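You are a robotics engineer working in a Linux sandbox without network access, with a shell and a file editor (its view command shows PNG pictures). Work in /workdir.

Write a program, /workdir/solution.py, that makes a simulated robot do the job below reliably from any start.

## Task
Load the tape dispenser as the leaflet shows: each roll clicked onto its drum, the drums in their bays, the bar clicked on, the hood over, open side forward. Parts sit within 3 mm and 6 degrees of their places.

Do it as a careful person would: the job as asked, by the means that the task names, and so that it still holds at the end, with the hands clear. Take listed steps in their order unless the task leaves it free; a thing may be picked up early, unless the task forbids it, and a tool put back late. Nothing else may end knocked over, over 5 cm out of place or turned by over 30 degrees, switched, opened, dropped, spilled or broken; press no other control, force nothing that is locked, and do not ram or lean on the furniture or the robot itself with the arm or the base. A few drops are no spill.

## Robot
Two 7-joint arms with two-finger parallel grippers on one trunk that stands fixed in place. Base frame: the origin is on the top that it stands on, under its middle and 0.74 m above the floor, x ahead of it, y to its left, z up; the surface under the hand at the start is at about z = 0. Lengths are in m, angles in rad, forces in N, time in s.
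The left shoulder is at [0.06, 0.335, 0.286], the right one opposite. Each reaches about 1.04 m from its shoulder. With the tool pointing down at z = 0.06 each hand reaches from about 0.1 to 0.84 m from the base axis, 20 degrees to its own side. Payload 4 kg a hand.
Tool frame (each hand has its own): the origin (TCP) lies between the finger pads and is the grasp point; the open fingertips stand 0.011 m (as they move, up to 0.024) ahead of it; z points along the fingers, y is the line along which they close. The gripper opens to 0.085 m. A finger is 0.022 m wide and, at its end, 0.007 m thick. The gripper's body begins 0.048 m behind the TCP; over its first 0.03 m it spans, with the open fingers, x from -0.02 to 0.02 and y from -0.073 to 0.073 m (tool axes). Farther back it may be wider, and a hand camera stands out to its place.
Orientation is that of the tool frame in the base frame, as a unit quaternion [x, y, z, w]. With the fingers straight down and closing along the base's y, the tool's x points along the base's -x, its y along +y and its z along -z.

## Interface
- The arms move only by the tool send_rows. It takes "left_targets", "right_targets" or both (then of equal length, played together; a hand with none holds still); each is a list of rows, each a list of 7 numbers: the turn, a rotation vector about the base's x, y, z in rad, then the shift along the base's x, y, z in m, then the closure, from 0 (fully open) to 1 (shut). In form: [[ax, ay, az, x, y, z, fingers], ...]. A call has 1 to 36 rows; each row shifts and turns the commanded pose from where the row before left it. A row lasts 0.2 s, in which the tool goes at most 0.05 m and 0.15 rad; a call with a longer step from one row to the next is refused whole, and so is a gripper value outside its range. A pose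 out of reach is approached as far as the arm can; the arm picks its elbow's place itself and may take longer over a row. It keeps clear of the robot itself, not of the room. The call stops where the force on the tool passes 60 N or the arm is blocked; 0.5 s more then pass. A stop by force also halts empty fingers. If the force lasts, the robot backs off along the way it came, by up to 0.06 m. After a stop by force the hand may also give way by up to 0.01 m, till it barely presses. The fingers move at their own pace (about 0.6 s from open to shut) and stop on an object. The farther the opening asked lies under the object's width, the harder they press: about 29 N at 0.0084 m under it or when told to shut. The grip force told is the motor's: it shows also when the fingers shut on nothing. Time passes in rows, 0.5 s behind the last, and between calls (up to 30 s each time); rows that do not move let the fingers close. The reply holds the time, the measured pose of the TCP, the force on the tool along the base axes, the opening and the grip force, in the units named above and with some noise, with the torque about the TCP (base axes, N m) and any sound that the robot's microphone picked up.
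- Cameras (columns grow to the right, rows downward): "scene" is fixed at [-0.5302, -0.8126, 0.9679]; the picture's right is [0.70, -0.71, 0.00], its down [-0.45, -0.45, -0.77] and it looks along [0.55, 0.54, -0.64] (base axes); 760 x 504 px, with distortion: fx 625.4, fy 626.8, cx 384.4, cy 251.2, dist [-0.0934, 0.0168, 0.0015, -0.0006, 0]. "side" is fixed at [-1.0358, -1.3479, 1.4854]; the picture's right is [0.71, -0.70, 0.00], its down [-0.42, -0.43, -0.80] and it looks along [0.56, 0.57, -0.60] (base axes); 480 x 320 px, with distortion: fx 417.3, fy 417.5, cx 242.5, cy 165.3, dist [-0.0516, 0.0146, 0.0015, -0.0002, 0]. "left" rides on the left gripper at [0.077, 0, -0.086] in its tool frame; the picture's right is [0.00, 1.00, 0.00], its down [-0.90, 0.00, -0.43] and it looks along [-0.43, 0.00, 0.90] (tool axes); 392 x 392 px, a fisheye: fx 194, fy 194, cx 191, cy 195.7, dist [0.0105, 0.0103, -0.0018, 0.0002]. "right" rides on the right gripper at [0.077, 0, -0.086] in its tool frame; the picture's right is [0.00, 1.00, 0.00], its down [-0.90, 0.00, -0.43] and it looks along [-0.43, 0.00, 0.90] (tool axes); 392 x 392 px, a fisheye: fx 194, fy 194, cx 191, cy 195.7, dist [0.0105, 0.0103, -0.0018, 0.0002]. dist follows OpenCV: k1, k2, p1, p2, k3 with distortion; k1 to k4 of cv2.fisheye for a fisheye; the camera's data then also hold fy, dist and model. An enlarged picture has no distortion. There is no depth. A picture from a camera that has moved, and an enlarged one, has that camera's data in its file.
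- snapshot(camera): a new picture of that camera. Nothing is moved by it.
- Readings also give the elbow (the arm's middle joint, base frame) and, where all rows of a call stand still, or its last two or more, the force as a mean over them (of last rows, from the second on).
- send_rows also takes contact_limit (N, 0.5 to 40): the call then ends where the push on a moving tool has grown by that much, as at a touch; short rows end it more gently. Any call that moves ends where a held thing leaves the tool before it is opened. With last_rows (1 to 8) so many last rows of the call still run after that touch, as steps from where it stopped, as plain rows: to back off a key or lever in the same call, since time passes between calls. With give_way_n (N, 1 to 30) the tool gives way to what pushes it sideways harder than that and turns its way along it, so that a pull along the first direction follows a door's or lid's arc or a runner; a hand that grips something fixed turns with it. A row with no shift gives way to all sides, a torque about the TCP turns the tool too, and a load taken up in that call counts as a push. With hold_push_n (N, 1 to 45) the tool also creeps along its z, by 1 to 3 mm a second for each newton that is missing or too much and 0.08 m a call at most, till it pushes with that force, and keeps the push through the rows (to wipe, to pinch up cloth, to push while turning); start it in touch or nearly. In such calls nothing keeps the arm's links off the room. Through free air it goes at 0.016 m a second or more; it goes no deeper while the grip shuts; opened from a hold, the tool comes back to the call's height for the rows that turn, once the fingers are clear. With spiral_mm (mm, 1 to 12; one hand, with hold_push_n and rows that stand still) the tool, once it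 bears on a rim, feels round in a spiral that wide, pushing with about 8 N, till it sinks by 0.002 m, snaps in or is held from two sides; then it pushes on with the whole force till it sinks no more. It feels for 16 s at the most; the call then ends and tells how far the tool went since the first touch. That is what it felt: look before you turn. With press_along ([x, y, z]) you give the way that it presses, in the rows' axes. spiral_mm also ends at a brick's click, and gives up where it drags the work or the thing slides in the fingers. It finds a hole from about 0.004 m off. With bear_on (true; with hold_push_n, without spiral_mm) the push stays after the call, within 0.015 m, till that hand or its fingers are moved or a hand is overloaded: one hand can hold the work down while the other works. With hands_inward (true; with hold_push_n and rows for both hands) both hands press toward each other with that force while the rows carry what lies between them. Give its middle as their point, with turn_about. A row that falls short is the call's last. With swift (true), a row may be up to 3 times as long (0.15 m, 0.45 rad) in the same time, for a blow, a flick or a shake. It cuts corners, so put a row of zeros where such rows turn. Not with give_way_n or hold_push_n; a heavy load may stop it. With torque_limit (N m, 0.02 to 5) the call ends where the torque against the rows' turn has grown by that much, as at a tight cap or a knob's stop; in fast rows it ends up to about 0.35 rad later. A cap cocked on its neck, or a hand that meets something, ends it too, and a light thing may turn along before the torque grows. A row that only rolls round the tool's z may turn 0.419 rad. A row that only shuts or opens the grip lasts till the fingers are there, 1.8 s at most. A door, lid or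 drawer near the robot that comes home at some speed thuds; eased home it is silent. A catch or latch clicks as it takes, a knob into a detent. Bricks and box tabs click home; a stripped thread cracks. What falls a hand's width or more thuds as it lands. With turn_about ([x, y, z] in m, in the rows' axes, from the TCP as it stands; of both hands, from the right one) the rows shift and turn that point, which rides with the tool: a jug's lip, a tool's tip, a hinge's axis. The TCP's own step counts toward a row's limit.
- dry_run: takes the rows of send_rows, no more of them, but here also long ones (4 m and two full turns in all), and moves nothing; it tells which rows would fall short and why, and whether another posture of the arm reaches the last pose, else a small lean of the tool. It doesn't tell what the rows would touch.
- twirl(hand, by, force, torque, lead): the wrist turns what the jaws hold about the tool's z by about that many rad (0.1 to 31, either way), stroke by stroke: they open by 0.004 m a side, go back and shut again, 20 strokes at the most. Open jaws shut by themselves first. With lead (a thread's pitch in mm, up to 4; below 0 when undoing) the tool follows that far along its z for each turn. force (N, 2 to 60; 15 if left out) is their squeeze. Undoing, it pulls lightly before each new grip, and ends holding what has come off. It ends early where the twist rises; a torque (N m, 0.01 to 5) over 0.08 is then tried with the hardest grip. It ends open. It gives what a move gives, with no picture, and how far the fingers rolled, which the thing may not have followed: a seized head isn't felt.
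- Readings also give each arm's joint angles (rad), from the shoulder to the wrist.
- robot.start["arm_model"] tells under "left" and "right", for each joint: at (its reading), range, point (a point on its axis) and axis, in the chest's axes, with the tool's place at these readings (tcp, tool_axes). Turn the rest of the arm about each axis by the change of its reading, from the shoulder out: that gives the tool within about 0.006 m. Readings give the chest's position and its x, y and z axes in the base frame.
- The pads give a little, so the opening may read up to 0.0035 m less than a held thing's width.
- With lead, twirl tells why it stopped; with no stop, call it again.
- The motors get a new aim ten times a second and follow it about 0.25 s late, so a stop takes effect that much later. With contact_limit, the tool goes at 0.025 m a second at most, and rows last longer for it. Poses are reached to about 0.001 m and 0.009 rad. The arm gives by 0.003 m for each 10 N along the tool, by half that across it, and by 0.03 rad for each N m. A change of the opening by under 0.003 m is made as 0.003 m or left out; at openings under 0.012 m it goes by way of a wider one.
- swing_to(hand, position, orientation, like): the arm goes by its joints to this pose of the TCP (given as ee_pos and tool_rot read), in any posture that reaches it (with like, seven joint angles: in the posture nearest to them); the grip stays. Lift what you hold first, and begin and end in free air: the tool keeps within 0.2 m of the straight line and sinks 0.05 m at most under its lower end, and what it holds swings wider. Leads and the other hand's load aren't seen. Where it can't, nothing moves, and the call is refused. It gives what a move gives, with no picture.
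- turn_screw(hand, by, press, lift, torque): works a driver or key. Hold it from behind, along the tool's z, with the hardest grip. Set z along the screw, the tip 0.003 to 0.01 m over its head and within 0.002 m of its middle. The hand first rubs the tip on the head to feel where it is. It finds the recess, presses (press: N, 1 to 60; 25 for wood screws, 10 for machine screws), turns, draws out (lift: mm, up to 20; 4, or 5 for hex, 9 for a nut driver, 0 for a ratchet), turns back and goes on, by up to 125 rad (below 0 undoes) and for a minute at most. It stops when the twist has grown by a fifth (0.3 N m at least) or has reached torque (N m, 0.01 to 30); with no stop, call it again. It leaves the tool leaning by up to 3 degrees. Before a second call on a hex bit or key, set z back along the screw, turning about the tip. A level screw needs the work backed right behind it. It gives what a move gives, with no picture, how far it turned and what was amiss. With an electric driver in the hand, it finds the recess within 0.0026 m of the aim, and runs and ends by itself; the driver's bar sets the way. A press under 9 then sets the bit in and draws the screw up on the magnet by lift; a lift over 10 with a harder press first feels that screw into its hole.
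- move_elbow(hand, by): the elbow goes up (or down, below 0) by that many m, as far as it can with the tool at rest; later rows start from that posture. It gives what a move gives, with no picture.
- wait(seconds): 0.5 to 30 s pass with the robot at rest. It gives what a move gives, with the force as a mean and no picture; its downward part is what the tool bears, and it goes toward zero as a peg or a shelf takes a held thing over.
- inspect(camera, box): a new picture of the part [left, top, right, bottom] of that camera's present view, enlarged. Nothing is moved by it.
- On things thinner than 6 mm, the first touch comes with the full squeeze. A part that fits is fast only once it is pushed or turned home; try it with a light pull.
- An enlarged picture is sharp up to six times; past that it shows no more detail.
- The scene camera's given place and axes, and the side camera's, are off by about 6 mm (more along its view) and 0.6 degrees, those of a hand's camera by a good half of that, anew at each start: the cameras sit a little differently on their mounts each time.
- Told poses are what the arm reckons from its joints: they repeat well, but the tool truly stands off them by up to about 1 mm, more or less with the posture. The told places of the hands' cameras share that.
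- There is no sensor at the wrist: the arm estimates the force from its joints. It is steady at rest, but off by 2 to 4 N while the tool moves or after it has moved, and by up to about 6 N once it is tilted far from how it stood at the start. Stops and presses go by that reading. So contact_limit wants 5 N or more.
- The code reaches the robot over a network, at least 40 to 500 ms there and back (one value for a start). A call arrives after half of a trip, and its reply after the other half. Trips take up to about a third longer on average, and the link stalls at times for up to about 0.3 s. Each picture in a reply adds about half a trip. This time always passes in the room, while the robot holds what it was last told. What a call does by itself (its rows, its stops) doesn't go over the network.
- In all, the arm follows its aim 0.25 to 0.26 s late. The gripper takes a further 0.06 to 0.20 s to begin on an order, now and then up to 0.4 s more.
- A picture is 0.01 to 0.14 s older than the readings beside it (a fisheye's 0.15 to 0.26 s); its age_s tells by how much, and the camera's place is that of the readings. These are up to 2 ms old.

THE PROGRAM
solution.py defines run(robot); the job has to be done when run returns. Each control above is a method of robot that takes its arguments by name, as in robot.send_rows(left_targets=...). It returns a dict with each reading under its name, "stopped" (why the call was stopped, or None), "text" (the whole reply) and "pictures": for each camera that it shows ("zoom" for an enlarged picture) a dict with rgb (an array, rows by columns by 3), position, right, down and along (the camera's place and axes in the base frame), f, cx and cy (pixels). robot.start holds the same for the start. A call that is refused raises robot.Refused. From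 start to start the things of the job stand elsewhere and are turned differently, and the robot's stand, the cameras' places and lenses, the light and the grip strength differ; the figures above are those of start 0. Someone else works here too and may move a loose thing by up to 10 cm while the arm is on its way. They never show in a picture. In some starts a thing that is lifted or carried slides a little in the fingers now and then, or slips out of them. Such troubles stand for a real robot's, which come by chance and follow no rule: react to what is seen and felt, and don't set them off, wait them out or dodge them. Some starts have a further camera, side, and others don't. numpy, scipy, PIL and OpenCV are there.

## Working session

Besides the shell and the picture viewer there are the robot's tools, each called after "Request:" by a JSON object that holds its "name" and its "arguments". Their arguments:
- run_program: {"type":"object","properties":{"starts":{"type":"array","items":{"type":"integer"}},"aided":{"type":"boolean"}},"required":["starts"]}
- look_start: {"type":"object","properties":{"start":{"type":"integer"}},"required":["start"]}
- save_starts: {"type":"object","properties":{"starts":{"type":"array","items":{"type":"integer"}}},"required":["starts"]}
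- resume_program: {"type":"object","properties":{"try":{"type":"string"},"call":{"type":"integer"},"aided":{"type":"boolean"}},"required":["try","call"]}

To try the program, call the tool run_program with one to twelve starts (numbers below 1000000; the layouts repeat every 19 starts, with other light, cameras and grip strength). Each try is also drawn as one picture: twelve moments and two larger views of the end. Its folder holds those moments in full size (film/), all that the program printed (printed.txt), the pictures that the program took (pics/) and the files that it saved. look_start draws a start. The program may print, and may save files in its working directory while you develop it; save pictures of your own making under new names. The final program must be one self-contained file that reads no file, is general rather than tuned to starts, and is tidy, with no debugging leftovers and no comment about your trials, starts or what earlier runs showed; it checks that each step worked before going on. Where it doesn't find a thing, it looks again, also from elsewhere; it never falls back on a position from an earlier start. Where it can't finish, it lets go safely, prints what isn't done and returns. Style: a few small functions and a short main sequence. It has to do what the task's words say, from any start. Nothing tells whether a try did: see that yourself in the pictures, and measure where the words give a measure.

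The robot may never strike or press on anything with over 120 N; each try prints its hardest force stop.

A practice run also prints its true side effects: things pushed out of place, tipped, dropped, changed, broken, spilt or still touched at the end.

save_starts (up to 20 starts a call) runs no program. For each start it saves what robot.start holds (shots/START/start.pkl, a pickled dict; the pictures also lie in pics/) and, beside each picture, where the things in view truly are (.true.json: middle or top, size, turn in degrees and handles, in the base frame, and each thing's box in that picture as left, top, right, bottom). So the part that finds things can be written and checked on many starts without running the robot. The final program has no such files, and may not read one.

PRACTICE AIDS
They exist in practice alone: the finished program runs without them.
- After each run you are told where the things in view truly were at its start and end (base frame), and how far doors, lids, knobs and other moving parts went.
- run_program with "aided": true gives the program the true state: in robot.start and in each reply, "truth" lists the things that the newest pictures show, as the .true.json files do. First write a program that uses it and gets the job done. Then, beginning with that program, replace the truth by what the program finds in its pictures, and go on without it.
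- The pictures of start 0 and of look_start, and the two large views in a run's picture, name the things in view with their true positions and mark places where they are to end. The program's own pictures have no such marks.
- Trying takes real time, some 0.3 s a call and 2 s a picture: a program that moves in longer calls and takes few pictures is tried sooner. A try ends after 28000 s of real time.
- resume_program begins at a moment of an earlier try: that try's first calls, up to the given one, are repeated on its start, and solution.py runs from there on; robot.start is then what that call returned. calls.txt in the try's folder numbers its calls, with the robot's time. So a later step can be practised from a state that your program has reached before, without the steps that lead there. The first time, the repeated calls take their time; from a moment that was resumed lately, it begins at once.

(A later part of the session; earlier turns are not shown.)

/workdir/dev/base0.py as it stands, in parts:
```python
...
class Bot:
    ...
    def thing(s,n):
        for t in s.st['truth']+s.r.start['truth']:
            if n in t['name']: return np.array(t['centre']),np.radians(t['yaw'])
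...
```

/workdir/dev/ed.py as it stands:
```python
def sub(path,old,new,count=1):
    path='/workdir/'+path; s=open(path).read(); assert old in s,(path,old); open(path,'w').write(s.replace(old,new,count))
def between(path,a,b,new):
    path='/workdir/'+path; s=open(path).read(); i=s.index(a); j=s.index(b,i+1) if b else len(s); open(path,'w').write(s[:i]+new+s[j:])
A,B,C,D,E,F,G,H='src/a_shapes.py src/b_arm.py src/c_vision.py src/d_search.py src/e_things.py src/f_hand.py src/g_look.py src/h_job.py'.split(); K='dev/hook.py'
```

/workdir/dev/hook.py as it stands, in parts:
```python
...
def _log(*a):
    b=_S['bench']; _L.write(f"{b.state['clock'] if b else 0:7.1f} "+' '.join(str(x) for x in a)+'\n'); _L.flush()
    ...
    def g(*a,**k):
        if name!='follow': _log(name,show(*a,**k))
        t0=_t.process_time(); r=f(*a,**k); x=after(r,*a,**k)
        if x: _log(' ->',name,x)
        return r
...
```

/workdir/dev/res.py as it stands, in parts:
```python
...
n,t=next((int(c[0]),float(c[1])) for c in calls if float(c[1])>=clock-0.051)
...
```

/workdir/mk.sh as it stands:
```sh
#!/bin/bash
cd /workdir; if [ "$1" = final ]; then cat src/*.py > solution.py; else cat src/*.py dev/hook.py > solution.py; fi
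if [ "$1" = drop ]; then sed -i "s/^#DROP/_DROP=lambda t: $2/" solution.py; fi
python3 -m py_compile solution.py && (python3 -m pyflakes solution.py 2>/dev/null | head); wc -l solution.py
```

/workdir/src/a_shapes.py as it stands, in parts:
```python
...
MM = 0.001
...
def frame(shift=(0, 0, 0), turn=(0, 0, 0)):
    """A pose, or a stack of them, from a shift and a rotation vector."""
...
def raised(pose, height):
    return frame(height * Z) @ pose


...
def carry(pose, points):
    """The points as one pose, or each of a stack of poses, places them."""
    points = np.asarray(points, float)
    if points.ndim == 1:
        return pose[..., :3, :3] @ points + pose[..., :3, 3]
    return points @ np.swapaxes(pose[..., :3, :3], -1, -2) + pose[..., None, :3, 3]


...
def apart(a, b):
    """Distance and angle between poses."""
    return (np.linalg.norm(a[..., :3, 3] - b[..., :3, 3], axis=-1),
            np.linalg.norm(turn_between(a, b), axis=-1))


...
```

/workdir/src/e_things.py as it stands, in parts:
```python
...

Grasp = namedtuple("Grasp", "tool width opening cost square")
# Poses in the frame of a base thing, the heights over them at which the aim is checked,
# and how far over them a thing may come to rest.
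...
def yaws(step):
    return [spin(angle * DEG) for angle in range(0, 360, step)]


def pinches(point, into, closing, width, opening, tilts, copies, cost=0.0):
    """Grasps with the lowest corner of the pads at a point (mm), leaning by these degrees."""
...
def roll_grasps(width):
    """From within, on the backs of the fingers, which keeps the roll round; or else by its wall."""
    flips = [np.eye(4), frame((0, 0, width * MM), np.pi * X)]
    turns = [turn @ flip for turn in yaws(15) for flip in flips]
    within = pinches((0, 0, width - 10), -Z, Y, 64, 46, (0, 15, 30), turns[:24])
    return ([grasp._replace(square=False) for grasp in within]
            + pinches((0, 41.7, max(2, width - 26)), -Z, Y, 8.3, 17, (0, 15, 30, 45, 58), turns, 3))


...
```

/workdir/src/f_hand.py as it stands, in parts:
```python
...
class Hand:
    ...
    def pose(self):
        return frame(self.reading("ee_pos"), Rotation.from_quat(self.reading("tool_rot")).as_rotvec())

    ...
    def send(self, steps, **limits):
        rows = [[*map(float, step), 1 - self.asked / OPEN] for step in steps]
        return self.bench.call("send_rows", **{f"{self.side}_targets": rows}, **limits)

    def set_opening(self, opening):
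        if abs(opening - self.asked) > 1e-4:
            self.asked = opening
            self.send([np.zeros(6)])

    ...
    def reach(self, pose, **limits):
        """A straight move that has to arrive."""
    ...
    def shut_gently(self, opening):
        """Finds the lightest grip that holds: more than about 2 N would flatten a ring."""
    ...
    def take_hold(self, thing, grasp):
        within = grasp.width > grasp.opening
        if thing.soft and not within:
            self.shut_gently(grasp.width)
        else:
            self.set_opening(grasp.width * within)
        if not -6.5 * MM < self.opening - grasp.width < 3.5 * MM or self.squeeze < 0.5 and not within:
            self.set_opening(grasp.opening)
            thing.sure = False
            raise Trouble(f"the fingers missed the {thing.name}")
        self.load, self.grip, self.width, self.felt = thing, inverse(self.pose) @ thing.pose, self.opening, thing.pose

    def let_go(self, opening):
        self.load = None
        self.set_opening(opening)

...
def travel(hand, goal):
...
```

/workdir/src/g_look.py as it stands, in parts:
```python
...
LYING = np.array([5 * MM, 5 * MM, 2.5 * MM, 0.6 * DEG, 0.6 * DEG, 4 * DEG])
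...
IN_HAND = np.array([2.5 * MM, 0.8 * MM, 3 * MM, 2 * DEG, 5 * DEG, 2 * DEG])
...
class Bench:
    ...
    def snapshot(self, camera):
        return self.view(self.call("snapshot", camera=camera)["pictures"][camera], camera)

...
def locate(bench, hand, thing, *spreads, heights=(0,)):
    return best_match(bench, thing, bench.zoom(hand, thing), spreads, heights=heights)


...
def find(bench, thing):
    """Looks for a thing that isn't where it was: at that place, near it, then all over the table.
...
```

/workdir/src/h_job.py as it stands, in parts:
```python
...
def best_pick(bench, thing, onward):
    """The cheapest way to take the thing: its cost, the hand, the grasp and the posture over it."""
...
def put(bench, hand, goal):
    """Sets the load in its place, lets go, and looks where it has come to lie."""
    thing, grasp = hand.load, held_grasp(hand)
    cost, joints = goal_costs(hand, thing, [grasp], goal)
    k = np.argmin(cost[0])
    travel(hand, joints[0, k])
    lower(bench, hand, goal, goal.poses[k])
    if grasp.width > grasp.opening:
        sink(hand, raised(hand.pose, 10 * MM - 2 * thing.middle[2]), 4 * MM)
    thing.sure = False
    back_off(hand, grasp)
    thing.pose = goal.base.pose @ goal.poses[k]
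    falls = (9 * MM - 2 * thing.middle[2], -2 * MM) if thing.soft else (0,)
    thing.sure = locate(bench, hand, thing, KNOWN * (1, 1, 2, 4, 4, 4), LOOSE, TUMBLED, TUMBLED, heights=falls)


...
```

```bash
cd /workdir; python3 - <<'EOF'
exec(open('/workdir/dev/ed.py').read())
sub(E,'''Grasp = namedtuple("Grasp", "tool width opening cost square")
''','''class Grasp(namedtuple("Grasp", "tool width opening cost square")):
    """The tool's pose in a thing's frame, and how wide the fingers stand when they hold and when they come."""

    @property
    def within(self):
        return self.width > self.opening


''')
sub(E,"-Z, Y, 64, 46, (0, 15, 30)","-Z, Y, 65, 46, (0, 15, 30)")
sub(F,'''        within = grasp.width > grasp.opening
        if thing.soft and not within:
            self.shut_gently(grasp.width)
        else:
            self.set_opening(grasp.width * within)
        if not -6.5 * MM < self.opening - grasp.width < 3.5 * MM or self.squeeze < 0.5 and not within:
''','''        if grasp.within:
            self.set_opening(grasp.width)
        elif thing.soft:
            self.shut_gently(grasp.width)
        else:
            self.set_opening(0)
        if not -6.5 * MM < self.opening - grasp.width < 3.5 * MM or self.squeeze < 0.5 and not grasp.within:
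''')
sub(H,"if grasp.width > grasp.opening:","if grasp.within:")
EOF
head -12 src/e_things.py; ./mk.sh
```

```text
# ---------------------------------------------------------------- the things and how they are held

class Grasp(namedtuple("Grasp", "tool width opening cost square")):
    """The tool's pose in a thing's frame, and how wide the fingers stand when they hold and when they come."""

    @property
    def within(self):
        return self.width > self.opening


# Poses in the frame of a base thing, the heights over them at which the aim is checked,
# and how far over them a thing may come to rest.
2044 solution.py
```

Request:
{"name": "run_program", "arguments": {"starts": [45,48,49,50,51,53], "aided": true}}

```text
start 45: the program ran to its end; ended at 1084 s after 525 calls; force stops 0; side effects: none; picture: runs/039_start45/film.png
truly, at the start (base frame, m): bench tape dispenser middle [0.503, 0.004, 0.042], turned 176.0 degrees; yellow drum middle [0.895, -0.035, 0.023], turned 172.0 degrees; red drum middle [0.783, -0.283, 0.025], turned -163.0 degrees; blue drum middle [0.612, 0.19, 0.031], turned -158.0 degrees; clear dust hood middle [0.181, 0.148, 0.068], turned 117.0 degrees; narrow tape roll middle [0.924, 0.185, 0.006], turned 50.0 degrees; medium tape roll middle [0.736, 0.251, 0.012], turned 100.0 degrees; wide tape roll middle [0.011, 0.123, 0.018], turned -154.0 degrees; tape rest bar middle [0.319, 0.084, 0.006], turned -104.0 degrees; leaflet middle [0.459, -0.248, 0.133], turned -173.0 degrees
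truly, at the end (base frame, m): bench tape dispenser middle [0.503, 0.004, 0.042], turned 176.0 degrees; yellow drum middle [0.561, -0.016, 0.07], turned -94.0 degrees; red drum middle [0.514, -0.012, 0.07], turned 86.0 degrees; blue drum middle [0.454, -0.008, 0.07], turned 86.0 degrees; clear dust hood middle [0.503, -0.012, 0.082], turned 176.0 degrees; narrow tape roll middle [0.561, -0.016, 0.07], turned -95.0 degrees; medium tape roll middle [0.514, -0.012, 0.07], turned -94.0 degrees; wide tape roll middle [0.454, -0.008, 0.07], turned -94.0 degrees; tape rest bar middle [0.508, 0.074, 0.058], turned 176.0 degrees; leaflet middle [0.459, -0.248, 0.133], turned -173.0 degrees; loading board middle [0.801, -0.022, 0.007], turned 171.0 degrees
712 the 36 mm roll slipped out; trying again
troubles 1

start 48: the program ran to its end; ended at 1092 s after 574 calls; force stops 0; side effects: none; picture: runs/039_start48/film.png
truly, at the start (base frame, m): bench tape dispenser middle [0.245, 0.057, 0.042], turned -53.0 degrees; yellow drum middle [0.42, 0.481, 0.023], turned -89.0 degrees; red drum middle [0.421, 0.379, 0.029], turned -89.0 degrees; blue drum middle [0.422, 0.277, 0.035], turned -89.0 degrees; clear dust hood middle [0.36, -0.2, 0.068], turned 147.0 degrees; narrow tape roll middle [0.108, 0.448, 0.006], turned 174.0 degrees; medium tape roll middle [0.168, 0.317, 0.012], turned -86.0 degrees; wide tape roll middle [0.085, -0.195, 0.018], turned -143.0 degrees; tape rest bar middle [0.328, -0.372, 0.006], turned 26.0 degrees; loading board middle [0.421, 0.379, 0.007], turned -89.0 degrees; leaflet middle [0.588, 0.115, 0.133], turned -90.0 degrees; sealed tape carton middle [0.61, 0.63, 0.055], turned -84.0 degrees
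truly, at the end (base frame, m): bench tape dispenser middle [0.245, 0.057, 0.042], turned -53.0 degrees; yellow drum middle [0.222, 0.115, 0.07], turned -143.0 degrees; red drum middle [0.251, 0.076, 0.07], turned -143.0 degrees; blue drum middle [0.287, 0.029, 0.07], turned 37.0 degrees; clear dust hood middle [0.257, 0.067, 0.082], turned -52.0 degrees; narrow tape roll middle [0.222, 0.115, 0.07], turned -143.0 degrees; medium tape roll middle [0.251, 0.076, 0.07], turned 37.0 degrees; wide tape roll middle [0.287, 0.029, 0.07], turned -143.0 degrees; tape rest bar middle [0.19, 0.015, 0.058], turned 127.0 degrees; leaflet middle [0.588, 0.115, 0.133], turned -90.0 degrees; loading board middle [0.421, 0.38, 0.007], turned -90.0 degrees
troubles 0

start 49: the program ran to its end; ended at 832 s after 420 calls; force stops 0; side effects: none; picture: runs/039_start49/film.png
truly, at the start (base frame, m): bench tape dispenser middle [0.291, 0.298, 0.042], turned -88.0 degrees; yellow drum middle [0.361, 0.729, 0.023], turned -82.0 degrees; red drum middle [0.376, 0.628, 0.029], turned -82.0 degrees; blue drum middle [0.39, 0.527, 0.035], turned -82.0 degrees; clear dust hood middle [0.435, -0.03, 0.068], turned -13.0 degrees; narrow tape roll middle [0.105, 0.714, 0.006], turned -133.0 degrees; medium tape roll middle [0.158, 0.557, 0.012], turned 46.0 degrees; wide tape roll middle [0.213, 0.069, 0.018], turned 66.0 degrees; tape rest bar middle [0.172, -0.101, 0.006], turned 4.0 degrees; leaflet middle [0.588, 0.33, 0.133], turned -97.0 degrees; loading board middle [0.376, 0.628, 0.007], turned -82.0 degrees
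truly, at the end (base frame, m): bench tape dispenser middle [0.291, 0.298, 0.042], turned -88.0 degrees; yellow drum middle [0.305, 0.359, 0.07], turned -178.0 degrees; red drum middle [0.306, 0.311, 0.07], turned -178.0 degrees; blue drum middle [0.309, 0.25, 0.07], turned 3.0 degrees; clear dust hood middle [0.307, 0.299, 0.082], turned -88.0 degrees; narrow tape roll middle [0.305, 0.359, 0.07], turned -178.0 degrees; medium tape roll middle [0.306, 0.311, 0.07], turned -178.0 degrees; wide tape roll middle [0.309, 0.25, 0.07], turned -177.0 degrees; tape rest bar middle [0.221, 0.295, 0.058], turned -88.0 degrees; leaflet middle [0.588, 0.33, 0.133], turned -97.0 degrees; loading board middle [0.376, 0.628, 0.007], turned -82.0 degrees
troubles 0

start 50: the program ran to its end; ended at 982 s after 475 calls; force stops 0; side effects: none; picture: runs/039_start50/film.png
truly, at the start (base frame, m): bench tape dispenser middle [0.219, 0.088, 0.042], turned 173.0 degrees; yellow drum middle [0.364, 0.53, 0.023], turned -92.0 degrees; red drum middle [0.196, 0.55, 0.025], turned -99.0 degrees; blue drum middle [0.356, 0.326, 0.035], turned -92.0 degrees; clear dust hood middle [0.354, -0.144, 0.068], turned -86.0 degrees; narrow tape roll middle [0.213, 0.336, 0.006], turned -139.0 degrees; medium tape roll middle [0.023, 0.19, 0.012], turned -89.0 degrees; wide tape roll middle [0.224, -0.086, 0.018], turned -13.0 degrees; tape rest bar middle [0.211, -0.26, 0.006], turned 66.0 degrees; leaflet middle [0.577, 0.182, 0.133], turned -96.0 degrees; sealed tape carton middle [0.61, 0.63, 0.055], turned -84.0 degrees; loading board middle [0.36, 0.428, 0.007], turned -92.0 degrees
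truly, at the end (base frame, m): bench tape dispenser middle [0.219, 0.088, 0.042], turned 173.0 degrees; yellow drum middle [0.276, 0.064, 0.07], turned -97.0 degrees; red drum middle [0.228, 0.07, 0.07], turned -97.0 degrees; blue drum middle [0.169, 0.078, 0.07], turned -97.0 degrees; clear dust hood middle [0.217, 0.071, 0.082], turned 173.0 degrees; narrow tape roll middle [0.276, 0.064, 0.07], turned -97.0 degrees; medium tape roll middle [0.228, 0.07, 0.07], turned -97.0 degrees; wide tape roll middle [0.169, 0.078, 0.07], turned 83.0 degrees; tape rest bar middle [0.228, 0.157, 0.058], turned -7.0 degrees; loading board middle [0.36, 0.428, 0.007], turned -92.0 degrees; leaflet middle [0.577, 0.182, 0.133], turned -96.0 degrees
488 the 24 mm roll slipped out; trying again
troubles 1

start 51: the program ran to its end; ended at 1001 s after 539 calls; force stops 0; side effects: none; picture: runs/039_start51/film.png
truly, at the start (base frame, m): bench tape dispenser middle [0.225, 0.008, 0.042], turned 8.0 degrees; yellow drum middle [0.37, 0.41, 0.023], turned -93.0 degrees; red drum middle [0.406, 0.057, 0.025], turned 16.0 degrees; blue drum middle [0.358, 0.207, 0.035], turned -93.0 degrees; clear dust hood middle [0.448, -0.298, 0.068], turned -86.0 degrees; narrow tape roll middle [0.199, 0.349, 0.006], turned 144.0 degrees; medium tape roll middle [0.12, 0.185, 0.012], turned -64.0 degrees; wide tape roll middle [0.321, -0.264, 0.018], turned -95.0 degrees; tape rest bar middle [0.211, -0.414, 0.006], turned 121.0 degrees; leaflet middle [0.603, 0.036, 0.133], turned -87.0 degrees
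truly, at the end (base frame, m): bench tape dispenser middle [0.225, 0.008, 0.042], turned 8.0 degrees; yellow drum middle [0.164, 0.016, 0.07], turned 98.0 degrees; red drum middle [0.211, 0.023, 0.07], turned -82.0 degrees; blue drum middle [0.271, 0.031, 0.07], turned 97.0 degrees; clear dust hood middle [0.223, 0.025, 0.082], turned 8.0 degrees; narrow tape roll middle [0.164, 0.016, 0.07], turned -82.0 degrees; medium tape roll middle [0.211, 0.023, 0.07], turned 98.0 degrees; wide tape roll middle [0.271, 0.031, 0.07], turned -83.0 degrees; tape rest bar middle [0.234, -0.061, 0.058], turned -172.0 degrees; loading board middle [0.366, 0.307, 0.007], turned -94.0 degrees; leaflet middle [0.603, 0.036, 0.133], turned -87.0 degrees
396 the 24 mm roll isn't where it was; trying again
650 the 36 mm roll slipped out; trying again
813 the bar slipped out; trying again
893 the bar slipped out; trying again
troubles 4

start 53: the program ran to its end; ended at 1030 s after 551 calls; force stops 0; side effects: none; picture: runs/039_start53/film.png
truly, at the start (base frame, m): bench tape dispenser middle [0.297, 0.162, 0.042], turned 130.0 degrees; yellow drum middle [0.445, 0.385, 0.019], turned -82.0 degrees; red drum middle [0.579, 0.287, 0.029], turned -138.0 degrees; blue drum middle [0.503, 0.219, 0.035], turned -138.0 degrees; clear dust hood middle [0.11, -0.069, 0.068], turned 49.0 degrees; narrow tape roll middle [0.468, 0.575, 0.006], turned -109.0 degrees; medium tape roll middle [0.291, 0.423, 0.012], turned 114.0 degrees; wide tape roll middle [0.039, 0.142, 0.018], turned 64.0 degrees; tape rest bar middle [0.023, -0.164, 0.006], turned 140.0 degrees; leaflet middle [0.4, -0.093, 0.133], turned -135.0 degrees; loading board middle [0.579,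 0.287, 0.007], turned -138.0 degrees
truly, at the end (base frame, m): bench tape dispenser middle [0.297, 0.162, 0.042], turned 130.0 degrees; yellow drum middle [0.322, 0.106, 0.07], turned 40.0 degrees; red drum middle [0.292, 0.143, 0.07], turned 40.0 degrees; blue drum middle [0.254, 0.188, 0.07], turned 40.0 degrees; clear dust hood middle [0.285, 0.152, 0.082], turned 130.0 degrees; narrow tape roll middle [0.322, 0.106, 0.07], turned -140.0 degrees; medium tape roll middle [0.292, 0.143, 0.07], turned -140.0 degrees; wide tape roll middle [0.254, 0.188, 0.07], turned -140.0 degrees; tape rest bar middle [0.351, 0.207, 0.058], turned 130.0 degrees; leaflet middle [0.4, -0.093, 0.133], turned -135.0 degrees; loading board middle [0.581, 0.286, 0.007], turned -138.0 degrees
262 the fingers missed the 12 mm roll; trying again
468 the 24 mm roll slipped out; trying again
546 the loaded red drum slipped out; trying again
873 no free way for the left arm; trying again
troubles 4
```

```bash
cd /workdir; python3 dev/rollstat.py 039; for s in 45 50 51 53; do echo == $s; grep -v 'fit#' runs/039_start$s/log.txt | grep -B9 -A4 -E 'PRINT the .. mm roll slipped' | cut -c1-140; done
```

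```text
039_start45
    12l 45deg sq1.4 mis1.1 z-1 xy0.1 7.5/0.6 -> dz-4.4 0.8deg
    24l 15deg sq0.0 mis1.0 z-0 xy1.0 None -> dz-15.0 0.1deg
    36 TROUBLE
    36r 15deg sq0.1 mis1.1 z-1 xy0.1 None -> dz-27.9 0.3deg
039_start48
    12l 30deg sq2.3 mis2.2 z-1 xy0.7 7.6/2.5 -> dz-3.5 0.2deg
    24r 30deg sq0.1 mis1.5 z1 xy0.4 None -> dz-15.3 0.1deg
    36l 15deg sq0.2 mis0.4 z-1 xy0.3 None -> dz-28.2 0.3deg
039_start49
    12l 0deg sq1.3 mis1.0 z-1 xy0.5 8.8/1.7 -> dz-3.8 0.4deg
    24l 15deg sq0.0 mis1.0 z0 xy0.4 None -> dz-15.1 0.3deg
    36l 0deg sq0.0 mis0.5 z-0 xy1.1 None -> dz-27.6 0.1deg
039_start50
    12l 30deg sq1.1 mis0.1 z-1 xy0.3 None -> dz-3.5 0.2deg
    24 TROUBLE
    24l 31deg sq0.0 mis1.2 z0 xy0.3 None -> dz-15.4 0.2deg
    36l 0deg sq0.2 mis0.4 z-1 xy0.4 None -> dz-27.8 0.2deg
039_start51
    12l 30deg sq0.1 mis0.7 z0 xy0.4 None -> dz-3.6 0.2deg
    24r 31deg sq0.0 mis0.6 z1 xy0.4 None -> dz-15.7 0.4deg
    36 TROUBLE
    36l 15deg sq0.0 mis1.2 z-2 xy0.2 None -> dz-29.0 0.2deg
039_start53
    12l 1deg sq1.0 mis1.5 z-1 xy0.4 8.8/0.9 -> dz-4.6 1.0deg
    24 TROUBLE
    24l 15deg sq0.1 mis0.9 z-0 xy0.4 None -> dz-15.7 0.3deg
    36r 15deg sq0.1 mis0.7 z-1 xy0.3 None -> dz-28.1 0.0deg
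== 45
  656.2   offsets blue drum 1.0 1.7 0.2
  656.2   offsets 36 mm roll 698.6 -47.7 0.4
  656.2 pick 36 mm roll
  661.3 travel right [ 1.5   0.54  0.    1.62 -0.28  1.09  2.04] [0.01 0.13 0.18] 15deg
  688.6   hold off [-0.11  0.04  0.18] [ 1.45  0.75 -0.09  1.74 -0.26  0.75  2.09]
  690.2   grip 65.00 64.8/0.1
  695.0 put 36 mm roll right
  695.0 travel right [ 0.52  0.91 -0.    0.83  0.12  1.17 -0.45] [ 0.7  -0.01  0.19] 15deg
  712.3 locate_load 66.5 0.1
  712.3 PRINT the 36 mm roll slipped out; trying again
  712.3 find 36 mm roll
  712.3 travel right [ 1.3   0.32 -0.    1.64 -0.38  1.3  -0.55] [0.06 0.08 0.28] 22deg
  716.8 travel left [-2.8   0.03  0.    2.32  0.46  1.4   0.58] [-0.06  0.23  0.25] 42deg
  729.0  -> travel dq [ 0.45 -0.01  0.46  0.01  0.   -0.01  0.01]
== 50
  450.8   offsets red drum 0.7 1.3 0.6
  450.8   offsets 24 mm roll 481.0 -33.0 0.7
  450.8 pick 24 mm roll
  454.4 travel left [ 1.42  0.25  0.    2.3  -0.21  1.1  -0.23] [0.02 0.19 0.17] 30deg
  473.1   hold off [-0.09 -0.64 -0.34] [ 1.35  0.67 -0.08  2.41 -0.26  0.58 -0.13]
  474.4   grip 65.00 65.6/0.0
  478.9 put 24 mm roll left
  478.9 travel left [-0.33  0.6  -0.    1.64  0.3   1.35  0.5 ] [0.37 0.53 0.17] 30deg
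  487.5 locate_load 65.6 0.1
  487.5 PRINT the 24 mm roll slipped out; trying again
  487.5 find 24 mm roll
  487.5 study 24 mm roll [0.02 0.19 0.01]
  487.5 travel right [ 1.6   0.44  0.    1.67 -0.    1.03  0.29] [0.05 0.12 0.2 ] 0deg
  495.1 judge 
== 51
  611.6   offsets blue drum 4.3 4.6 0.6
  611.6   offsets 36 mm roll 469.6 -49.0 0.3
  611.6 pick 36 mm roll
  618.7 travel left [ 1.26  0.79 -0.    1.12  0.25  1.08 -1.08] [ 0.32 -0.26  0.18] 15deg
  635.3   hold off [-0.46 -0.25  0.57] [ 1.27  0.96  0.01  1.22  0.28  0.84 -1.15]
  637.0   grip 65.00 64.8/0.1
  641.5 put 36 mm roll left
  641.5 travel left [ 0.61  0.26 -0.    1.99  0.26  1.03 -2.26] [0.36 0.2  0.19] 15deg
  649.9 locate_load 64.5 0.1
  649.9 PRINT the 36 mm roll slipped out; trying again
  649.9 find 36 mm roll
  649.9 study 36 mm roll [ 0.32 -0.26  0.02]
  649.9 judge 
  649.9  -> judge 0.98 0.98
== 53
  441.2   offsets red drum 0.8 0.0 0.5
  441.2   offsets 24 mm roll 319.7 -34.0 0.3
  441.2 pick 24 mm roll
  445.9 travel left [-0.42  0.28  0.    2.11 -0.03  1.02 -0.09] [0.29 0.42 0.16] 15deg
  453.5   hold off [0.29 0.18 0.19] [-0.42  0.6   0.    2.24 -0.06  0.57 -0.04]
  459.1   grip 65.00 66.4/0.0
  462.8 put 24 mm roll left
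  462.8 travel left [-0.02  0.76  0.    1.22 -0.17  1.36 -0.66] [0.58 0.29 0.17] 15deg
  468.3 locate_load 65.6 0.0
  468.3 PRINT the 24 mm roll slipped out; trying again
  468.3 find 24 mm roll
  468.3 study 24 mm roll [0.29 0.42 0.01]
  468.3 travel right [ 1.08  0.99 -0.    0.71 -0.38  1.37 -0.35] [0.28 0.33 0.19] 22deg
  474.4 judge 
```

```bash
cd /workdir; for s in 45 50 51 53; do echo == $s; grep -B22 -A40 -E 'PRINT the .. mm roll slipped' runs/039_start$s/log.txt | grep -E 'fit#.*roll|PRINT|grip|heard|thud|cands' | cut -c1-170; done; grep -B14 -A3 'fingers missed' runs/039_start53/log.txt | cut -c1-170
```

```text
== 45
  682.8   fit#111 36 mm roll r1 share 0.97 d [ 0.26 -0.71  0.17] 0.7deg err [ 0.81  1.16 -0.9 ] tilt 0.5/0 yaw -0.3/-154.0 0.1s
  685.5   fit#112 36 mm roll r1 share 0.92 d [-0.19  0.38 -0.  ] 0.2deg err [ 0.61  1.54 -0.9 ] tilt 0.5/0 yaw -0.0/-154.0 0.1s
  690.2   grip 65.00 64.8/0.1
  712.3   fit#113 36 mm roll r1 share 0.12 d [ 0.35 -1.33 -1.27] 3.0deg err [ 683.8  -133.81  146.55] tilt 3.2/0 yaw 170.1/-154.0 0.1s
  712.3   fit#114 36 mm roll r1 share 0.09 d [ 16.04   1.99 -25.83] 20.5deg err [ 699.5  -130.49  121.99] tilt 20.7/0 yaw 170.3/-154.0 0.1s
  712.3 PRINT the 36 mm roll slipped out; trying again
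  744.2   cands [(0.29, 0.01, 0.13), (0.046, 0.24, 0.35), (0.043, 0.22, 0.08), (0.038, -0.03, 0.29)] 1.1s
  778.9   fit#115 36 mm roll r3 share 0.71 d [ 0.34  0.29 -0.6 ] 0.9deg err [ 0.66  0.99 -0.9 ] tilt 0.5/0 yaw 0.7/-154.0 0.2s
  778.9   fit#116 36 mm roll r3 share 0.70 d [-0.7   0.47 -1.47] 2.1deg err [ 0.68  0.98 -0.86] tilt 0.5/0 yaw -27.7/-154.0 0.2s
  778.9   fit#117 36 mm roll r3 share 0.71 d [ 0.64 -0.37 -0.29] 2.1deg err [ 0.66  0.99 -0.89] tilt 0.5/0 yaw 126.1/-154.0 0.2s
  778.9   fit#118 36 mm roll r3 share 0.69 d [-0.25  0.4  -0.89] 1.6deg err [ 0.68  0.98 -0.87] tilt 0.4/0 yaw -90.8/-154.0 0.2s
  778.9   fit#119 36 mm roll r3 share 0.71 d [-0.08 -0.36 -0.64] 1.9deg err [ 0.68  0.98 -0.86] tilt 0.5/0 yaw -23.2/-154.0 0.2s
  778.9   fit#120 36 mm roll r3 share 0.69 d [-0.14 -0.07 -1.14] 1.4deg err [ 0.68  0.98 -0.87] tilt 0.4/0 yaw -85.9/-154.0 0.2s
  778.9   fit#121 36 mm roll r3 share 0.70 d [0.25 0.12 0.02] 1.1deg err [ 0.68  0.98 -0.87] tilt 0.5/0 yaw 15.4/-154.0 0.2s
  778.9   fit#122 36 mm roll r3 share 0.70 d [-0.36 -0.79 -0.52] 2.6deg err [ 0.66  0.97 -0.88] tilt 0.5/0 yaw -78.5/-154.0 0.2s
  778.9   fit#123 36 mm roll r3 share 0.71 d [-0.61  0.21 -0.99] 1.7deg err [ 0.66  0.96 -0.86] tilt 0.5/0 yaw 152.4/-154.0 0.2s
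  778.9   fit#124 36 mm roll r3 share 0.70 d [0.03 0.02 0.01] 0.7deg err [ 0.69  0.98 -0.85] tilt 0.4/0 yaw 151.8/-154.0 0.2s
  796.3   fit#125 36 mm roll r1 share 0.97 d [-0.04  0.15 -0.1 ] 1.0deg err [ 0.65  1.13 -0.95] tilt 0.4/0 yaw 152.3/-154.0 0.1s
  799.0   fit#126 36 mm roll r1 share 0.93 d [-0.02  0.15  0.06] 0.7deg err [ 0.63  1.29 -0.89] tilt 0.5/0 yaw 151.6/-154.0 0.1s
  803.6   grip 65.00 66.5/0.1
  824.7   fit#127 36 mm roll r1 share 0.76 d [-0.58  0.39  2.13] 0.3deg err [ 0.51 -0.53 -1.25] tilt 0.1/1 yaw -39.6/15.0 0.1s
== 50
  466.3   fit#80 24 mm roll l1 share 0.96 d [ 0.34  0.52 -1.24] 0.6deg err [-0.49  1.17  0.17] tilt 0.6/0 yaw -0.3/-89.0 0.1s
  469.3   fit#81 24 mm roll l1 share 0.95 d [-0.07 -0.34  0.35] 0.1deg err [-0.56  0.83  0.52] tilt 0.5/0 yaw -0.1/-89.0 0.1s
  474.4   grip 65.00 65.6/0.0
  487.5   fit#82 24 mm roll l1 share 0.10 d [-0.25 -0.53  0.82] 6.3deg err [291.53 318.87 135.27] tilt 5.6/0 yaw 42.9/-86.0 0.1s
  487.5   fit#83 24 mm roll l1 share 0.43 d [ 2.67  0.55 11.62] 21.1deg err [294.46 319.95 146.06] tilt 20.3/0 yaw 45.8/-86.0 0.1s
  487.5 PRINT the 24 mm roll slipped out; trying again
  495.1   fit#84 24 mm roll r1 share 0.90 d [48.66 19.02  0.61] 0.6deg err [-0.9  -0.15  1.13] tilt 0.3/0 yaw -0.6/-86.0 0.1s
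  513.1   fit#85 24 mm roll l1 share 0.93 d [ 0.51  0.76 -0.76] 0.6deg err [-0.39  0.6   0.37] tilt 0.6/0 yaw -0.7/-86.0 0.1s
  516.1   fit#86 24 mm roll l1 share 0.94 d [ 0.07 -0.24  0.17] 0.2deg err [-0.32  0.36  0.55] tilt 0.5/0 yaw -0.8/-86.0 0.1s
  521.6   grip 65.00 64.4/0.0
  535.2   fit#87 24 mm roll l1 share 0.83 d [ 2.76 -0.92 -7.2 ] 0.2deg err [-0.31 -0.33  0.59] tilt 0.9/1 yaw 72.7/-12.0 0.1s
  545.0   fit#89 24 mm roll l1 share 0.88 d [-0.05  0.53  0.46] 0.1deg err [-0.6  -0.36  0.74] tilt 0.6/0 yaw 72.7/-12.0 0.1s
  555.3   fit#91 24 mm roll l1 share 0.93 d [ 0.4   0.18 -0.41] 0.2deg err [-0.16  0.54  0.44] tilt 0.5/0 yaw 72.6/-12.0 0.1s
== 51
  629.7   fit#130 36 mm roll l1 share 0.96 d [-2.41 -1.2  -0.02] 0.9deg err [-1.29  0.33  0.28] tilt 0.5/0 yaw -1.1/-95.0 0.1s
  632.6   fit#131 36 mm roll l1 share 0.97 d [-0.95 -1.28  0.79] 0.2deg err [-2.24 -0.96  1.07] tilt 0.5/0 yaw -1.3/-95.0 0.1s
  637.0   grip 65.00 64.8/0.1
  649.9   fit#132 36 mm roll l1 share 0.04 d [-0.35 -2.14  0.36] 2.6deg err [ 41.27 468.95 149.74] tilt 2.3/0 yaw 100.8/-96.0 0.1s
  649.9   fit#133 36 mm roll l1 share 0.37 d [ 2.   23.92  3.41] 71.1deg err [ 43.62 495.01 152.79] tilt 71.3/0 yaw 126.1/-96.0 0.1s
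  649.9 PRINT the 36 mm roll slipped out; trying again
  649.9   fit#134 36 mm roll r1 share 0.98 d [-1.83 -0.39 -2.02] 0.5deg err [ 0.93  0.65 -0.95] tilt 0.4/0 yaw -0.8/-96.0 0.1s
  659.4   fit#135 36 mm roll l1 share 0.97 d [-1.95 -1.2   1.24] 0.5deg err [-1.02 -0.55  0.29] tilt 0.6/0 yaw -0.3/-96.0 0.1s
  661.5   fit#136 36 mm roll l1 share 0.94 d [-1.2  -0.61  0.85] 0.5deg err [-2.22 -1.16  1.14] tilt 0.6/0 yaw -0.9/-96.0 0.1s
  666.0   grip 65.00 65.5/0.1
  679.3   fit#137 36 mm roll l1 share 0.84 d [ 1.44 -2.55 -1.85] 0.4deg err [ 1.56 -1.63  1.08] tilt 0.5/1 yaw 100.8/6.0 0.1s
  689.7   fit#139 36 mm roll l1 share 0.86 d [-0.02 -0.13  0.29] 0.1deg err [ 0.63 -1.91  0.64] tilt 0.6/0 yaw 100.3/5.0 0.1s
  700.2   fit#141 36 mm roll l1 share 0.91 d [-0.29  1.74 -2.05] 0.3deg err [ 0.22 -1.1   0.52] tilt 0.5/0 yaw 100.6/5.0 0.1s
== 53
  449.1   fit#88 24 mm roll l1 share 0.99 d [ 1.56 -0.15  0.64] 0.5deg err [ 0.14 -1.24 -0.35] tilt 0.7/0 yaw -0.1/114.0 0.1s
  451.0   fit#89 24 mm roll l1 share 0.97 d [0.16 0.48 0.92] 0.2deg err [ 0.3  -0.76  0.57] tilt 0.5/0 yaw -0.2/114.0 0.1s
  459.1   grip 65.00 66.4/0.0
  468.3   fit#90 24 mm roll l1 share 0.09 d [-0.4   0.43  5.52] 18.1deg err [ 285.05 -136.52  138.87] tilt 18.1/0 yaw 11.0/114.0 0.1s
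  468.3   fit#91 24 mm roll l1 share 0.25 d [ 5.11  4.38 -0.19] 36.1deg err [ 290.56 -132.57  133.17] tilt 36.1/0 yaw 6.7/114.0 0.1s
  468.3 PRINT the 24 mm roll slipped out; trying again
  474.4   fit#92 24 mm roll r1 share 0.97 d [ 3.16  0.95 -1.12] 0.8deg err [ 0.47 -0.81 -0.55] tilt 0.5/0 yaw -0.6/114.0 0.1s
  484.9   fit#93 24 mm roll l1 share 0.98 d [-0.32  0.14  0.04] 0.7deg err [ 0.15 -0.67 -0.51] tilt 0.7/0 yaw -0.5/114.0 0.1s
  487.1   fit#94 24 mm roll l1 share 0.98 d [-0.08  0.24  0.66] 0.2deg err [ 0.07 -0.43  0.14] tilt 0.5/0 yaw -0.5/114.0 0.1s
  490.6   grip 65.00 66.4/0.1
  499.6   fit#95 24 mm roll l1 share 0.72 d [ 0.71 -1.2   2.2 ] 0.9deg err [-0.61  0.34 -0.88] tilt 1.1/2 yaw -77.5/37.0 0.1s
  509.9   fit#97 24 mm roll l1 share 0.77 d [ 0.31 -0.11  0.29] 0.3deg err [-0.59 -0.7   0.03] tilt 0.6/0 yaw -77.9/36.0 0.1s
  519.2   fit#99 24 mm roll l1 share 0.95 d [-0.68  0.8  -0.65] 0.3deg err [-0.47  0.14 -0.25] tilt 0.5/0 yaw -78.0/36.0 0.1s
  223.1   fit#49 yellow drum l1 share 0.68 d [-0.03 -0.05 -0.32] 0.5deg err [0.05 0.12 1.73] tilt 0.1/1 yaw 72.1/-63.0 0.1s
  223.1   fit#50 board l1 share 0.59 d [-0.23  0.26  0.15] 0.1deg err [-0.13  0.07 -0.03] tilt 0.5/0 yaw 42.2/-138.0 0.1s
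  223.1   fit#51 board l1 share 0.59 d [-0.32  0.3   0.37] 0.1deg err [-0.21  0.1   0.19] tilt 0.4/0 yaw 42.2/-138.0 0.1s
  224.4 sink off [-0.31  0.33 15.91] [-0.04 -0.32 -0.07]
  226.3  -> sink True off [0.09 0.63 1.21] [-0.15  0.16 -0.07] F [-0.3, 1.4, 4.4]
  227.3   width left 10.0/40.9 -> 24.4/0.1
  230.2   fit#52 yellow drum l1 share 0.79 d [-0.44 -0.14  1.24] 1.1deg err [-1.12 -0.44  1.24] tilt 1.5/0 yaw 72.3/-63.0 0.1s
  230.2   offsets yellow drum 0.5 1.2 1.1
  230.2   offsets 12 mm roll 288.3 -23.4 1.5
  230.2 pick 12 mm roll
  232.7 travel left [-0.48  0.49 -0.    1.74 -0.    0.91 -2.4 ] [0.46 0.54 0.16] 0deg
  235.9   fit#53 12 mm roll l1 share 0.88 d [ 0.21 -0.89  1.02] 0.9deg err [-0.18 -0.23 -0.11] tilt 1.0/0 yaw 0.3/-109.0 0.1s
  237.8   fit#54 12 mm roll l1 share 0.91 d [3.26 1.79 0.82] 0.1deg err [-37.92 -18.45   0.71] tilt 0.9/0 yaw 0.3/-109.0 0.1s
  240.3   hold off [0.23 0.02 0.55] [-0.48  0.72  0.    1.86 -0.01  0.54 -2.4 ]
  261.9 PRINT the fingers missed the 12 mm roll; trying again
  265.1 find 12 mm roll
  265.1 study 12 mm roll [0.47 0.58 0.01]
  265.1 judge 
```

```bash
cd /workdir; grep -n 'pick 36 mm roll' runs/039_start49/log.txt; cat dev/res.py; cat > dev/body.py <<'EOF'
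match_pose=_mp
def body(b):
    roll=b.things[f'{WIDTH} mm roll']
    for tilt,depth in PLAN:
      out=[]
      for w in WS:
        _S['np']=4
        flips=[np.eye(4), frame((0,0,WIDTH*MM),np.pi*X)]
        roll.grasps=[g for g in pinches((0,0,WIDTH-depth),-Z,Y,w,46,(tilt,),[t@f for t in yaws(15) for f in flips][:24])]
        if not roll.sure: find(b,roll)
        cost,hand,grasp,joints=best_pick(b,roll,dict.fromkeys(b.hands,0))
        hand.set_opening(grasp.opening)
        if w==WS[0]: travel(hand,joints)
        else: grasp=min(roll.grasps,key=lambda g:apart(roll.pose@g.tool,hand.pose)[1])
        p0=roll.pose
        hand.reach(frame(.03*Z)@roll.pose@grasp.tool); hand.reach(roll.pose@grasp.tool,speed=.008)
        hand.take_hold(roll,grasp); op=hand.opening; down=hand.pose; g0=hand.grip
        hand.reach(raised(hand.pose,.02),speed=.005); hand.reach(raised(hand.pose,.03),speed=.015)
        hand.send([[0,0,0,0,0,.04],[0,0,0,0,0,-.04],[0,0,0,.03,0,0],[0,0,0,-.03,0,0]])
        v=b.snapshot(hand.side)
        sp=np.r_[IN_HAND*(2,2,2,1,1,1),.03]
        p1,s1=match_pose(b,roll,[v],roll.pose,sp,hand.pose); p2,s2=match_pose(b,roll,[v],p0,LYING)
        held=s1>s2
        d=(carry(p1,roll.middle)-roll.centre)*1000
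        out.append(f"{w}:{op*1000:.1f}{'H' if held else '-'}"+(f"({d[2]:.0f},{np.degrees(np.arccos(abs(p1[2,2]))):.0f}d)" if held else ''))
        hand.reach(down,speed=.008); hand.let_go(.046); hand.reach(raised(hand.pose,.06))
        roll.pose=p0; roll.sure=locate(b,hand,roll,LYING)
      _log('EXP',tilt,depth,*out)
WIDTH=36; WS=(59,61,63,65,67,69,71); PLAN=((0,10),(15,10),(30,10),(0,20),(15,20),(30,20))
EOF
```

```text
280:  516.6 pick 36 mm roll
"""res.py RUN CLOCK BODYFILE: builds solution.py that goes on from the first call of RUN ending at or after CLOCK"""
import sys,pickle,base64,glob,os,numpy as np
run,clock,body=sys.argv[1],float(sys.argv[2]),sys.argv[3]
d=glob.glob(f'/workdir/runs/{run}*')[0]
def stream(p):
    out=[]
    with open(p,'rb') as f:
        while True:
            try: out.append(pickle.load(f))
            except EOFError: return out
calls=[l.split() for l in open(d+'/calls.txt')]
n,t=next((int(c[0]),float(c[1])) for c in calls if float(c[1])>=clock-0.051)
if os.path.exists(d+'/state.pkl'):
    S=stream(d+'/state.pkl'); start=S[0]; st=next((s for s in S[1:] if s['clock']>=t-0.12),S[-1])
    later=[s for s in S[1:] if s['clock']<t-0.12]
    if later: st['hands']=[(a[0],*b[1:]) for a,b in zip(later[-1]['hands'],st['hands'])]
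else:
    start=pickle.load(open('/workdir/shots/0/start.pkl','rb')); start['pictures']={c:{**p,'rgb':p['rgb'].shape} for c,p in start['pictures'].items()}
    F=stream(d+'/fits.pkl')[57]
    st=dict(things={k:(p,p is not None) for k,p in F['things'].items()},mounts=F['mounts'],floor=0.125,hands=[(0.03,None,None,0),(0.0303,None,None,0)])
src=''.join(open(f).read() for f in sorted(glob.glob('/workdir/src/*.py')))+open('/workdir/dev/hook.py').read()
src+=f"""
import base64
_start,_st=_pk.loads(base64.b64decode({base64.b64encode(pickle.dumps((start,st)))!r}))
{open(body).read()}
def _run(robot):
    now=dict(robot.start)
    for p in _start['pictures'].values(): p['rgb']=np.zeros(p['rgb'],np.uint8)
    robot.start=_start; b=Bench(robot); b.state.update(now); b.floor=_st['floor']; b.mounts.update(_st['mounts']); _S['bench']=b
    for n,(p,s) in _st['things'].items(): b.things[n].pose,b.things[n].sure,b.things[n].identified=p,s,True
    for h,(a,l,g,w) in zip(b.hands,_st['hands']): h.asked,h.load,h.grip,h.width=a,l and b.things[l],g,w
    body(b)
"""
open('/workdir/solution.py','w').write(src); print(os.path.basename(d),'call',n,'at',t)
```

```bash
cd /workdir; python3 dev/res.py 039_start49 516.6 dev/body.py
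```

```text
039_start49 call 253 at 516.6
```

Request:
{"name": "resume_program", "arguments": {"try": "039_start49", "call": 253}}

```text
start 49: the program ran to its end; ended at 1008 s after 247 calls; force stops 0; side effects: none; picture: runs/040_start49/film.png
truly, at the start (base frame, m): bench tape dispenser middle [0.291, 0.298, 0.042], turned -88.0 degrees; yellow drum middle [0.361, 0.729, 0.023], turned -82.0 degrees; red drum middle [0.376, 0.628, 0.029], turned -82.0 degrees; blue drum middle [0.39, 0.527, 0.035], turned -82.0 degrees; clear dust hood middle [0.435, -0.03, 0.068], turned -13.0 degrees; narrow tape roll middle [0.105, 0.714, 0.006], turned -133.0 degrees; medium tape roll middle [0.158, 0.557, 0.012], turned 46.0 degrees; wide tape roll middle [0.213, 0.069, 0.018], turned 66.0 degrees; tape rest bar middle [0.172, -0.101, 0.006], turned 4.0 degrees; leaflet middle [0.588, 0.33, 0.133], turned -97.0 degrees; loading board middle [0.376, 0.628, 0.007], turned -82.0 degrees
truly, at the end (base frame, m): bench tape dispenser middle [0.291, 0.298, 0.042], turned -88.0 degrees; yellow drum middle [0.305, 0.359, 0.07], turned -178.0 degrees; red drum middle [0.306, 0.311, 0.07], turned -178.0 degrees; blue drum middle [0.39, 0.527, 0.035], turned -82.0 degrees; clear dust hood middle [0.435, -0.03, 0.068], turned -13.0 degrees; narrow tape roll middle [0.305, 0.359, 0.07], turned -178.0 degrees; medium tape roll middle [0.306, 0.311, 0.07], turned -178.0 degrees; wide tape roll middle [0.194, -0.065, 0.026], turned 65.0 degrees; tape rest bar middle [0.172, -0.101, 0.006], turned 4.0 degrees; leaflet middle [0.588, 0.33, 0.133], turned -97.0 degrees
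EXC Missing("the 36 mm roll can't be found")
troubles 4
```

```bash
cd /workdir; grep -h EXP runs/040*/log.txt; tail -3 runs/040*/log.txt | cut -c1-200
```

```text
  653.3 EXP 0 10 59:59.5H(2,2d) 61:61.6H(1,1d) 63:64.0H(3,3d) 65:66.0H(3,1d) 67:68.4H(4,4d) 69:69.9H(4,3d) 71:72.8H(5,1d)
  775.5 EXP 15 10 59:59.3H(1,1d) 61:60.1- 63:61.9- 65:65.5H(2,3d) 67:68.1H(3,1d) 69:70.5H(4,2d) 71:73.3H(5,1d)
<run_path>.Missing: the 36 mm roll can't be found

 1007.6 END cpu 55.88079022
```

```bash
cd /workdir; awk '$1>=770' runs/040_start49/log.txt | cut -c1-150 | head -70
```

```text
  775.5 EXP 15 10 59:59.3H(1,1d) 61:60.1- 63:61.9- 65:65.5H(2,3d) 67:68.1H(3,1d) 69:70.5H(4,2d) 71:73.3H(5,1d)
  775.5 find 36 mm roll
  775.5 study 36 mm roll [0.21 0.07 0.02]
  775.5 judge 
  775.5  -> judge 0.22 0.22
  775.5 travel right [ 0.55  0.47 -0.01  1.91 -0.76  1.16 -0.58] [0.25 0.02 0.2 ] 42deg
  780.5 judge 
  780.5  -> judge 0.06 0.06
  780.5  -> study False
  780.5 travel right [ 0.86  0.43 -0.    1.48 -0.29  1.49 -0.17] [0.25 0.03 0.28] 22deg
  784.0 travel right [1.66 0.3  0.   1.7  0.36 1.33 0.13] [0.13 0.04 0.27] 22deg
  788.0 travel right [ 0.3   0.07 -0.    2.3  -0.97  0.93 -1.47] [ 0.26 -0.05  0.25] 42deg
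  795.6 travel left [-0.41  0.32 -0.    2.21 -0.66  1.16 -2.25] [0.31 0.25 0.2 ] 42deg
  805.9   cands [(0.087, 0.03, -0.18), (0.084, 0.08, -0.14), (0.081, 0.07, -0.17), (0.076, -0.05, -0.11)] 1.1s
  805.9 examine 36 mm roll [ 0.05 -0.19  0.12]
  805.9 travel right [ 1.   -0.19 -0.    2.1  -0.32  1.46 -1.55] [ 0.06 -0.15  0.31] 22deg
  810.9 travel right [ 1.9  -0.12  0.    2.03  0.07  1.61  0.01] [ 0.04 -0.2   0.31] 22deg
  818.4 travel right [-0.02  0.04 -0.    2.21 -0.43  1.5  -1.55] [ 0.16 -0.2   0.28] 42deg
  826.1 study 36 mm roll [ 0.01 -0.2   0.08]
  826.1 judge 
  826.1  -> judge 0.26 0.26
  826.1  -> study False
  826.1 examine 36 mm roll [ 0.1  -0.14  0.12]
  826.1 travel right [ 0.69 -0.34 -0.01  2.17 -0.39  1.39 -1.21] [ 0.09 -0.15  0.31] 22deg
  833.0 travel right [ 1.67 -0.04  0.    1.95  0.16  1.58  0.22] [ 0.09 -0.15  0.31] 22deg
  840.0 travel right [ 0.81  0.66  0.    1.48 -0.08  1.73  2.2 ] [ 0.26 -0.08  0.22] 42deg
  848.6 study 36 mm roll [ 0.13 -0.1   0.05]
  848.6 judge 
  848.6  -> judge 0.26 0.26
  848.6  -> study False
  848.6 examine 36 mm roll [ 0.09 -0.17  0.12]
  848.6 travel right [ 0.83  0.2  -0.    1.86 -0.05  1.47  2.29] [ 0.21 -0.14  0.26] 22deg
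  854.7 travel right [-0.37  0.32 -0.    2.17 -0.23  1.36  2.53] [ 0.2  -0.31  0.2 ] 42deg
  859.6 travel right [-2.57 -0.02  0.    2.    0.32  1.83  1.8 ] [-0.07 -0.3   0.35] 42deg
  867.9 study 36 mm roll [ 0.14 -0.18  0.06]
  867.9 judge 
  867.9  -> judge 0.15 0.15
  867.9  -> study False
  867.9 travel left [-0.99  0.49  0.    1.27  0.03  1.   -2.13] [0.4  0.85 0.31] 22deg
  874.7 travel left [ 0.06  0.27  0.    2.19  0.84  1.07 -1.3 ] [0.33 0.52 0.22] 42deg
  879.2 travel left [-1.79  0.52 -0.    1.7  -0.61  1.41 -2.46] [0.16 0.71 0.23] 42deg
  886.7 travel left [ 0.6  -0.04  0.    1.95  0.27  1.51 -0.03] [0.27 0.29 0.32] 22deg
  896.6 travel left [1.48 0.48 0.   1.55 0.4  1.73 0.46] [0.2  0.03 0.29] 42deg
  908.5 travel right [ 0.18  0.31 -0.    1.7  -0.3   1.4   1.83] [ 0.38 -0.18  0.27] 22deg
  915.2 travel right [-1.08  0.45 -0.    1.93 -0.21  1.48  1.85] [ 0.22 -0.48  0.21] 42deg
  920.2   cands [(0.095, 0.25, -0.19), (0.058, 0.36, -0.15), (0.053, 0.17, -0.09), (0.051, -0.1, 0.88)] 6.6s
  920.2 examine 36 mm roll [ 0.26 -0.2   0.05]
  920.2 travel left [ 1.12  0.54  0.    1.38 -0.    1.22  0.77] [ 0.28 -0.13  0.23] 0deg
  931.6 travel left [ 0.87  0.27 -0.01  2.2  -1.33  0.55 -0.33] [ 0.22 -0.11  0.22] 42deg
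  938.3 travel right [-0.72  0.18 -0.    2.33 -0.45  1.28  0.42] [ 0.22 -0.3   0.22] 42deg
  945.4 study 36 mm roll [ 0.25 -0.25  0.08]
  945.4 judge 
  945.4  -> judge 0.26 0.26
  945.4  -> study False
  945.4 examine 36 mm roll [ 0.37 -0.13  0.06]
  945.4 travel right [-0.09  0.09 -0.    2.17 -0.44  1.03  0.98] [ 0.32 -0.24  0.22] 22deg
  957.8 travel right [0.9  0.45 0.   1.56 0.37 1.3  2.15] [ 0.41 -0.06  0.24] 22deg
  963.3 travel left [ 0.36  0.72 -0.    1.42 -0.63  1.45  0.64] [0.41 0.01 0.2 ] 42deg
  970.7 study 36 mm roll [ 0.37 -0.09  0.07]
  970.7 judge 
  970.7  -> judge 0.27 0.27
  970.7  -> study False
  970.7 examine 36 mm roll [ 0.17 -0.1   0.06]
  970.7 travel right [ 0.87  0.04 -0.    2.03  0.    1.07  2.27] [ 0.25 -0.1   0.24] 0deg
  977.2 travel left [ 0.77  0.7  -0.    1.32 -0.49  1.67 -0.06] [ 0.25 -0.06  0.24] 42deg
  985.2 travel right [1.2  0.65 0.   1.42 0.14 1.8  0.62] [ 0.22 -0.04  0.24] 42deg
  996.6 study 36 mm roll [ 0.19 -0.09  0.05]
  996.6 judge 
  996.6  -> judge 0.37 0.37
  996.6 travel right [-0.14  0.03 -0.    2.42 -0.79  1.11 -1.18] [ 0.24 -0.15  0.23] 42deg
```

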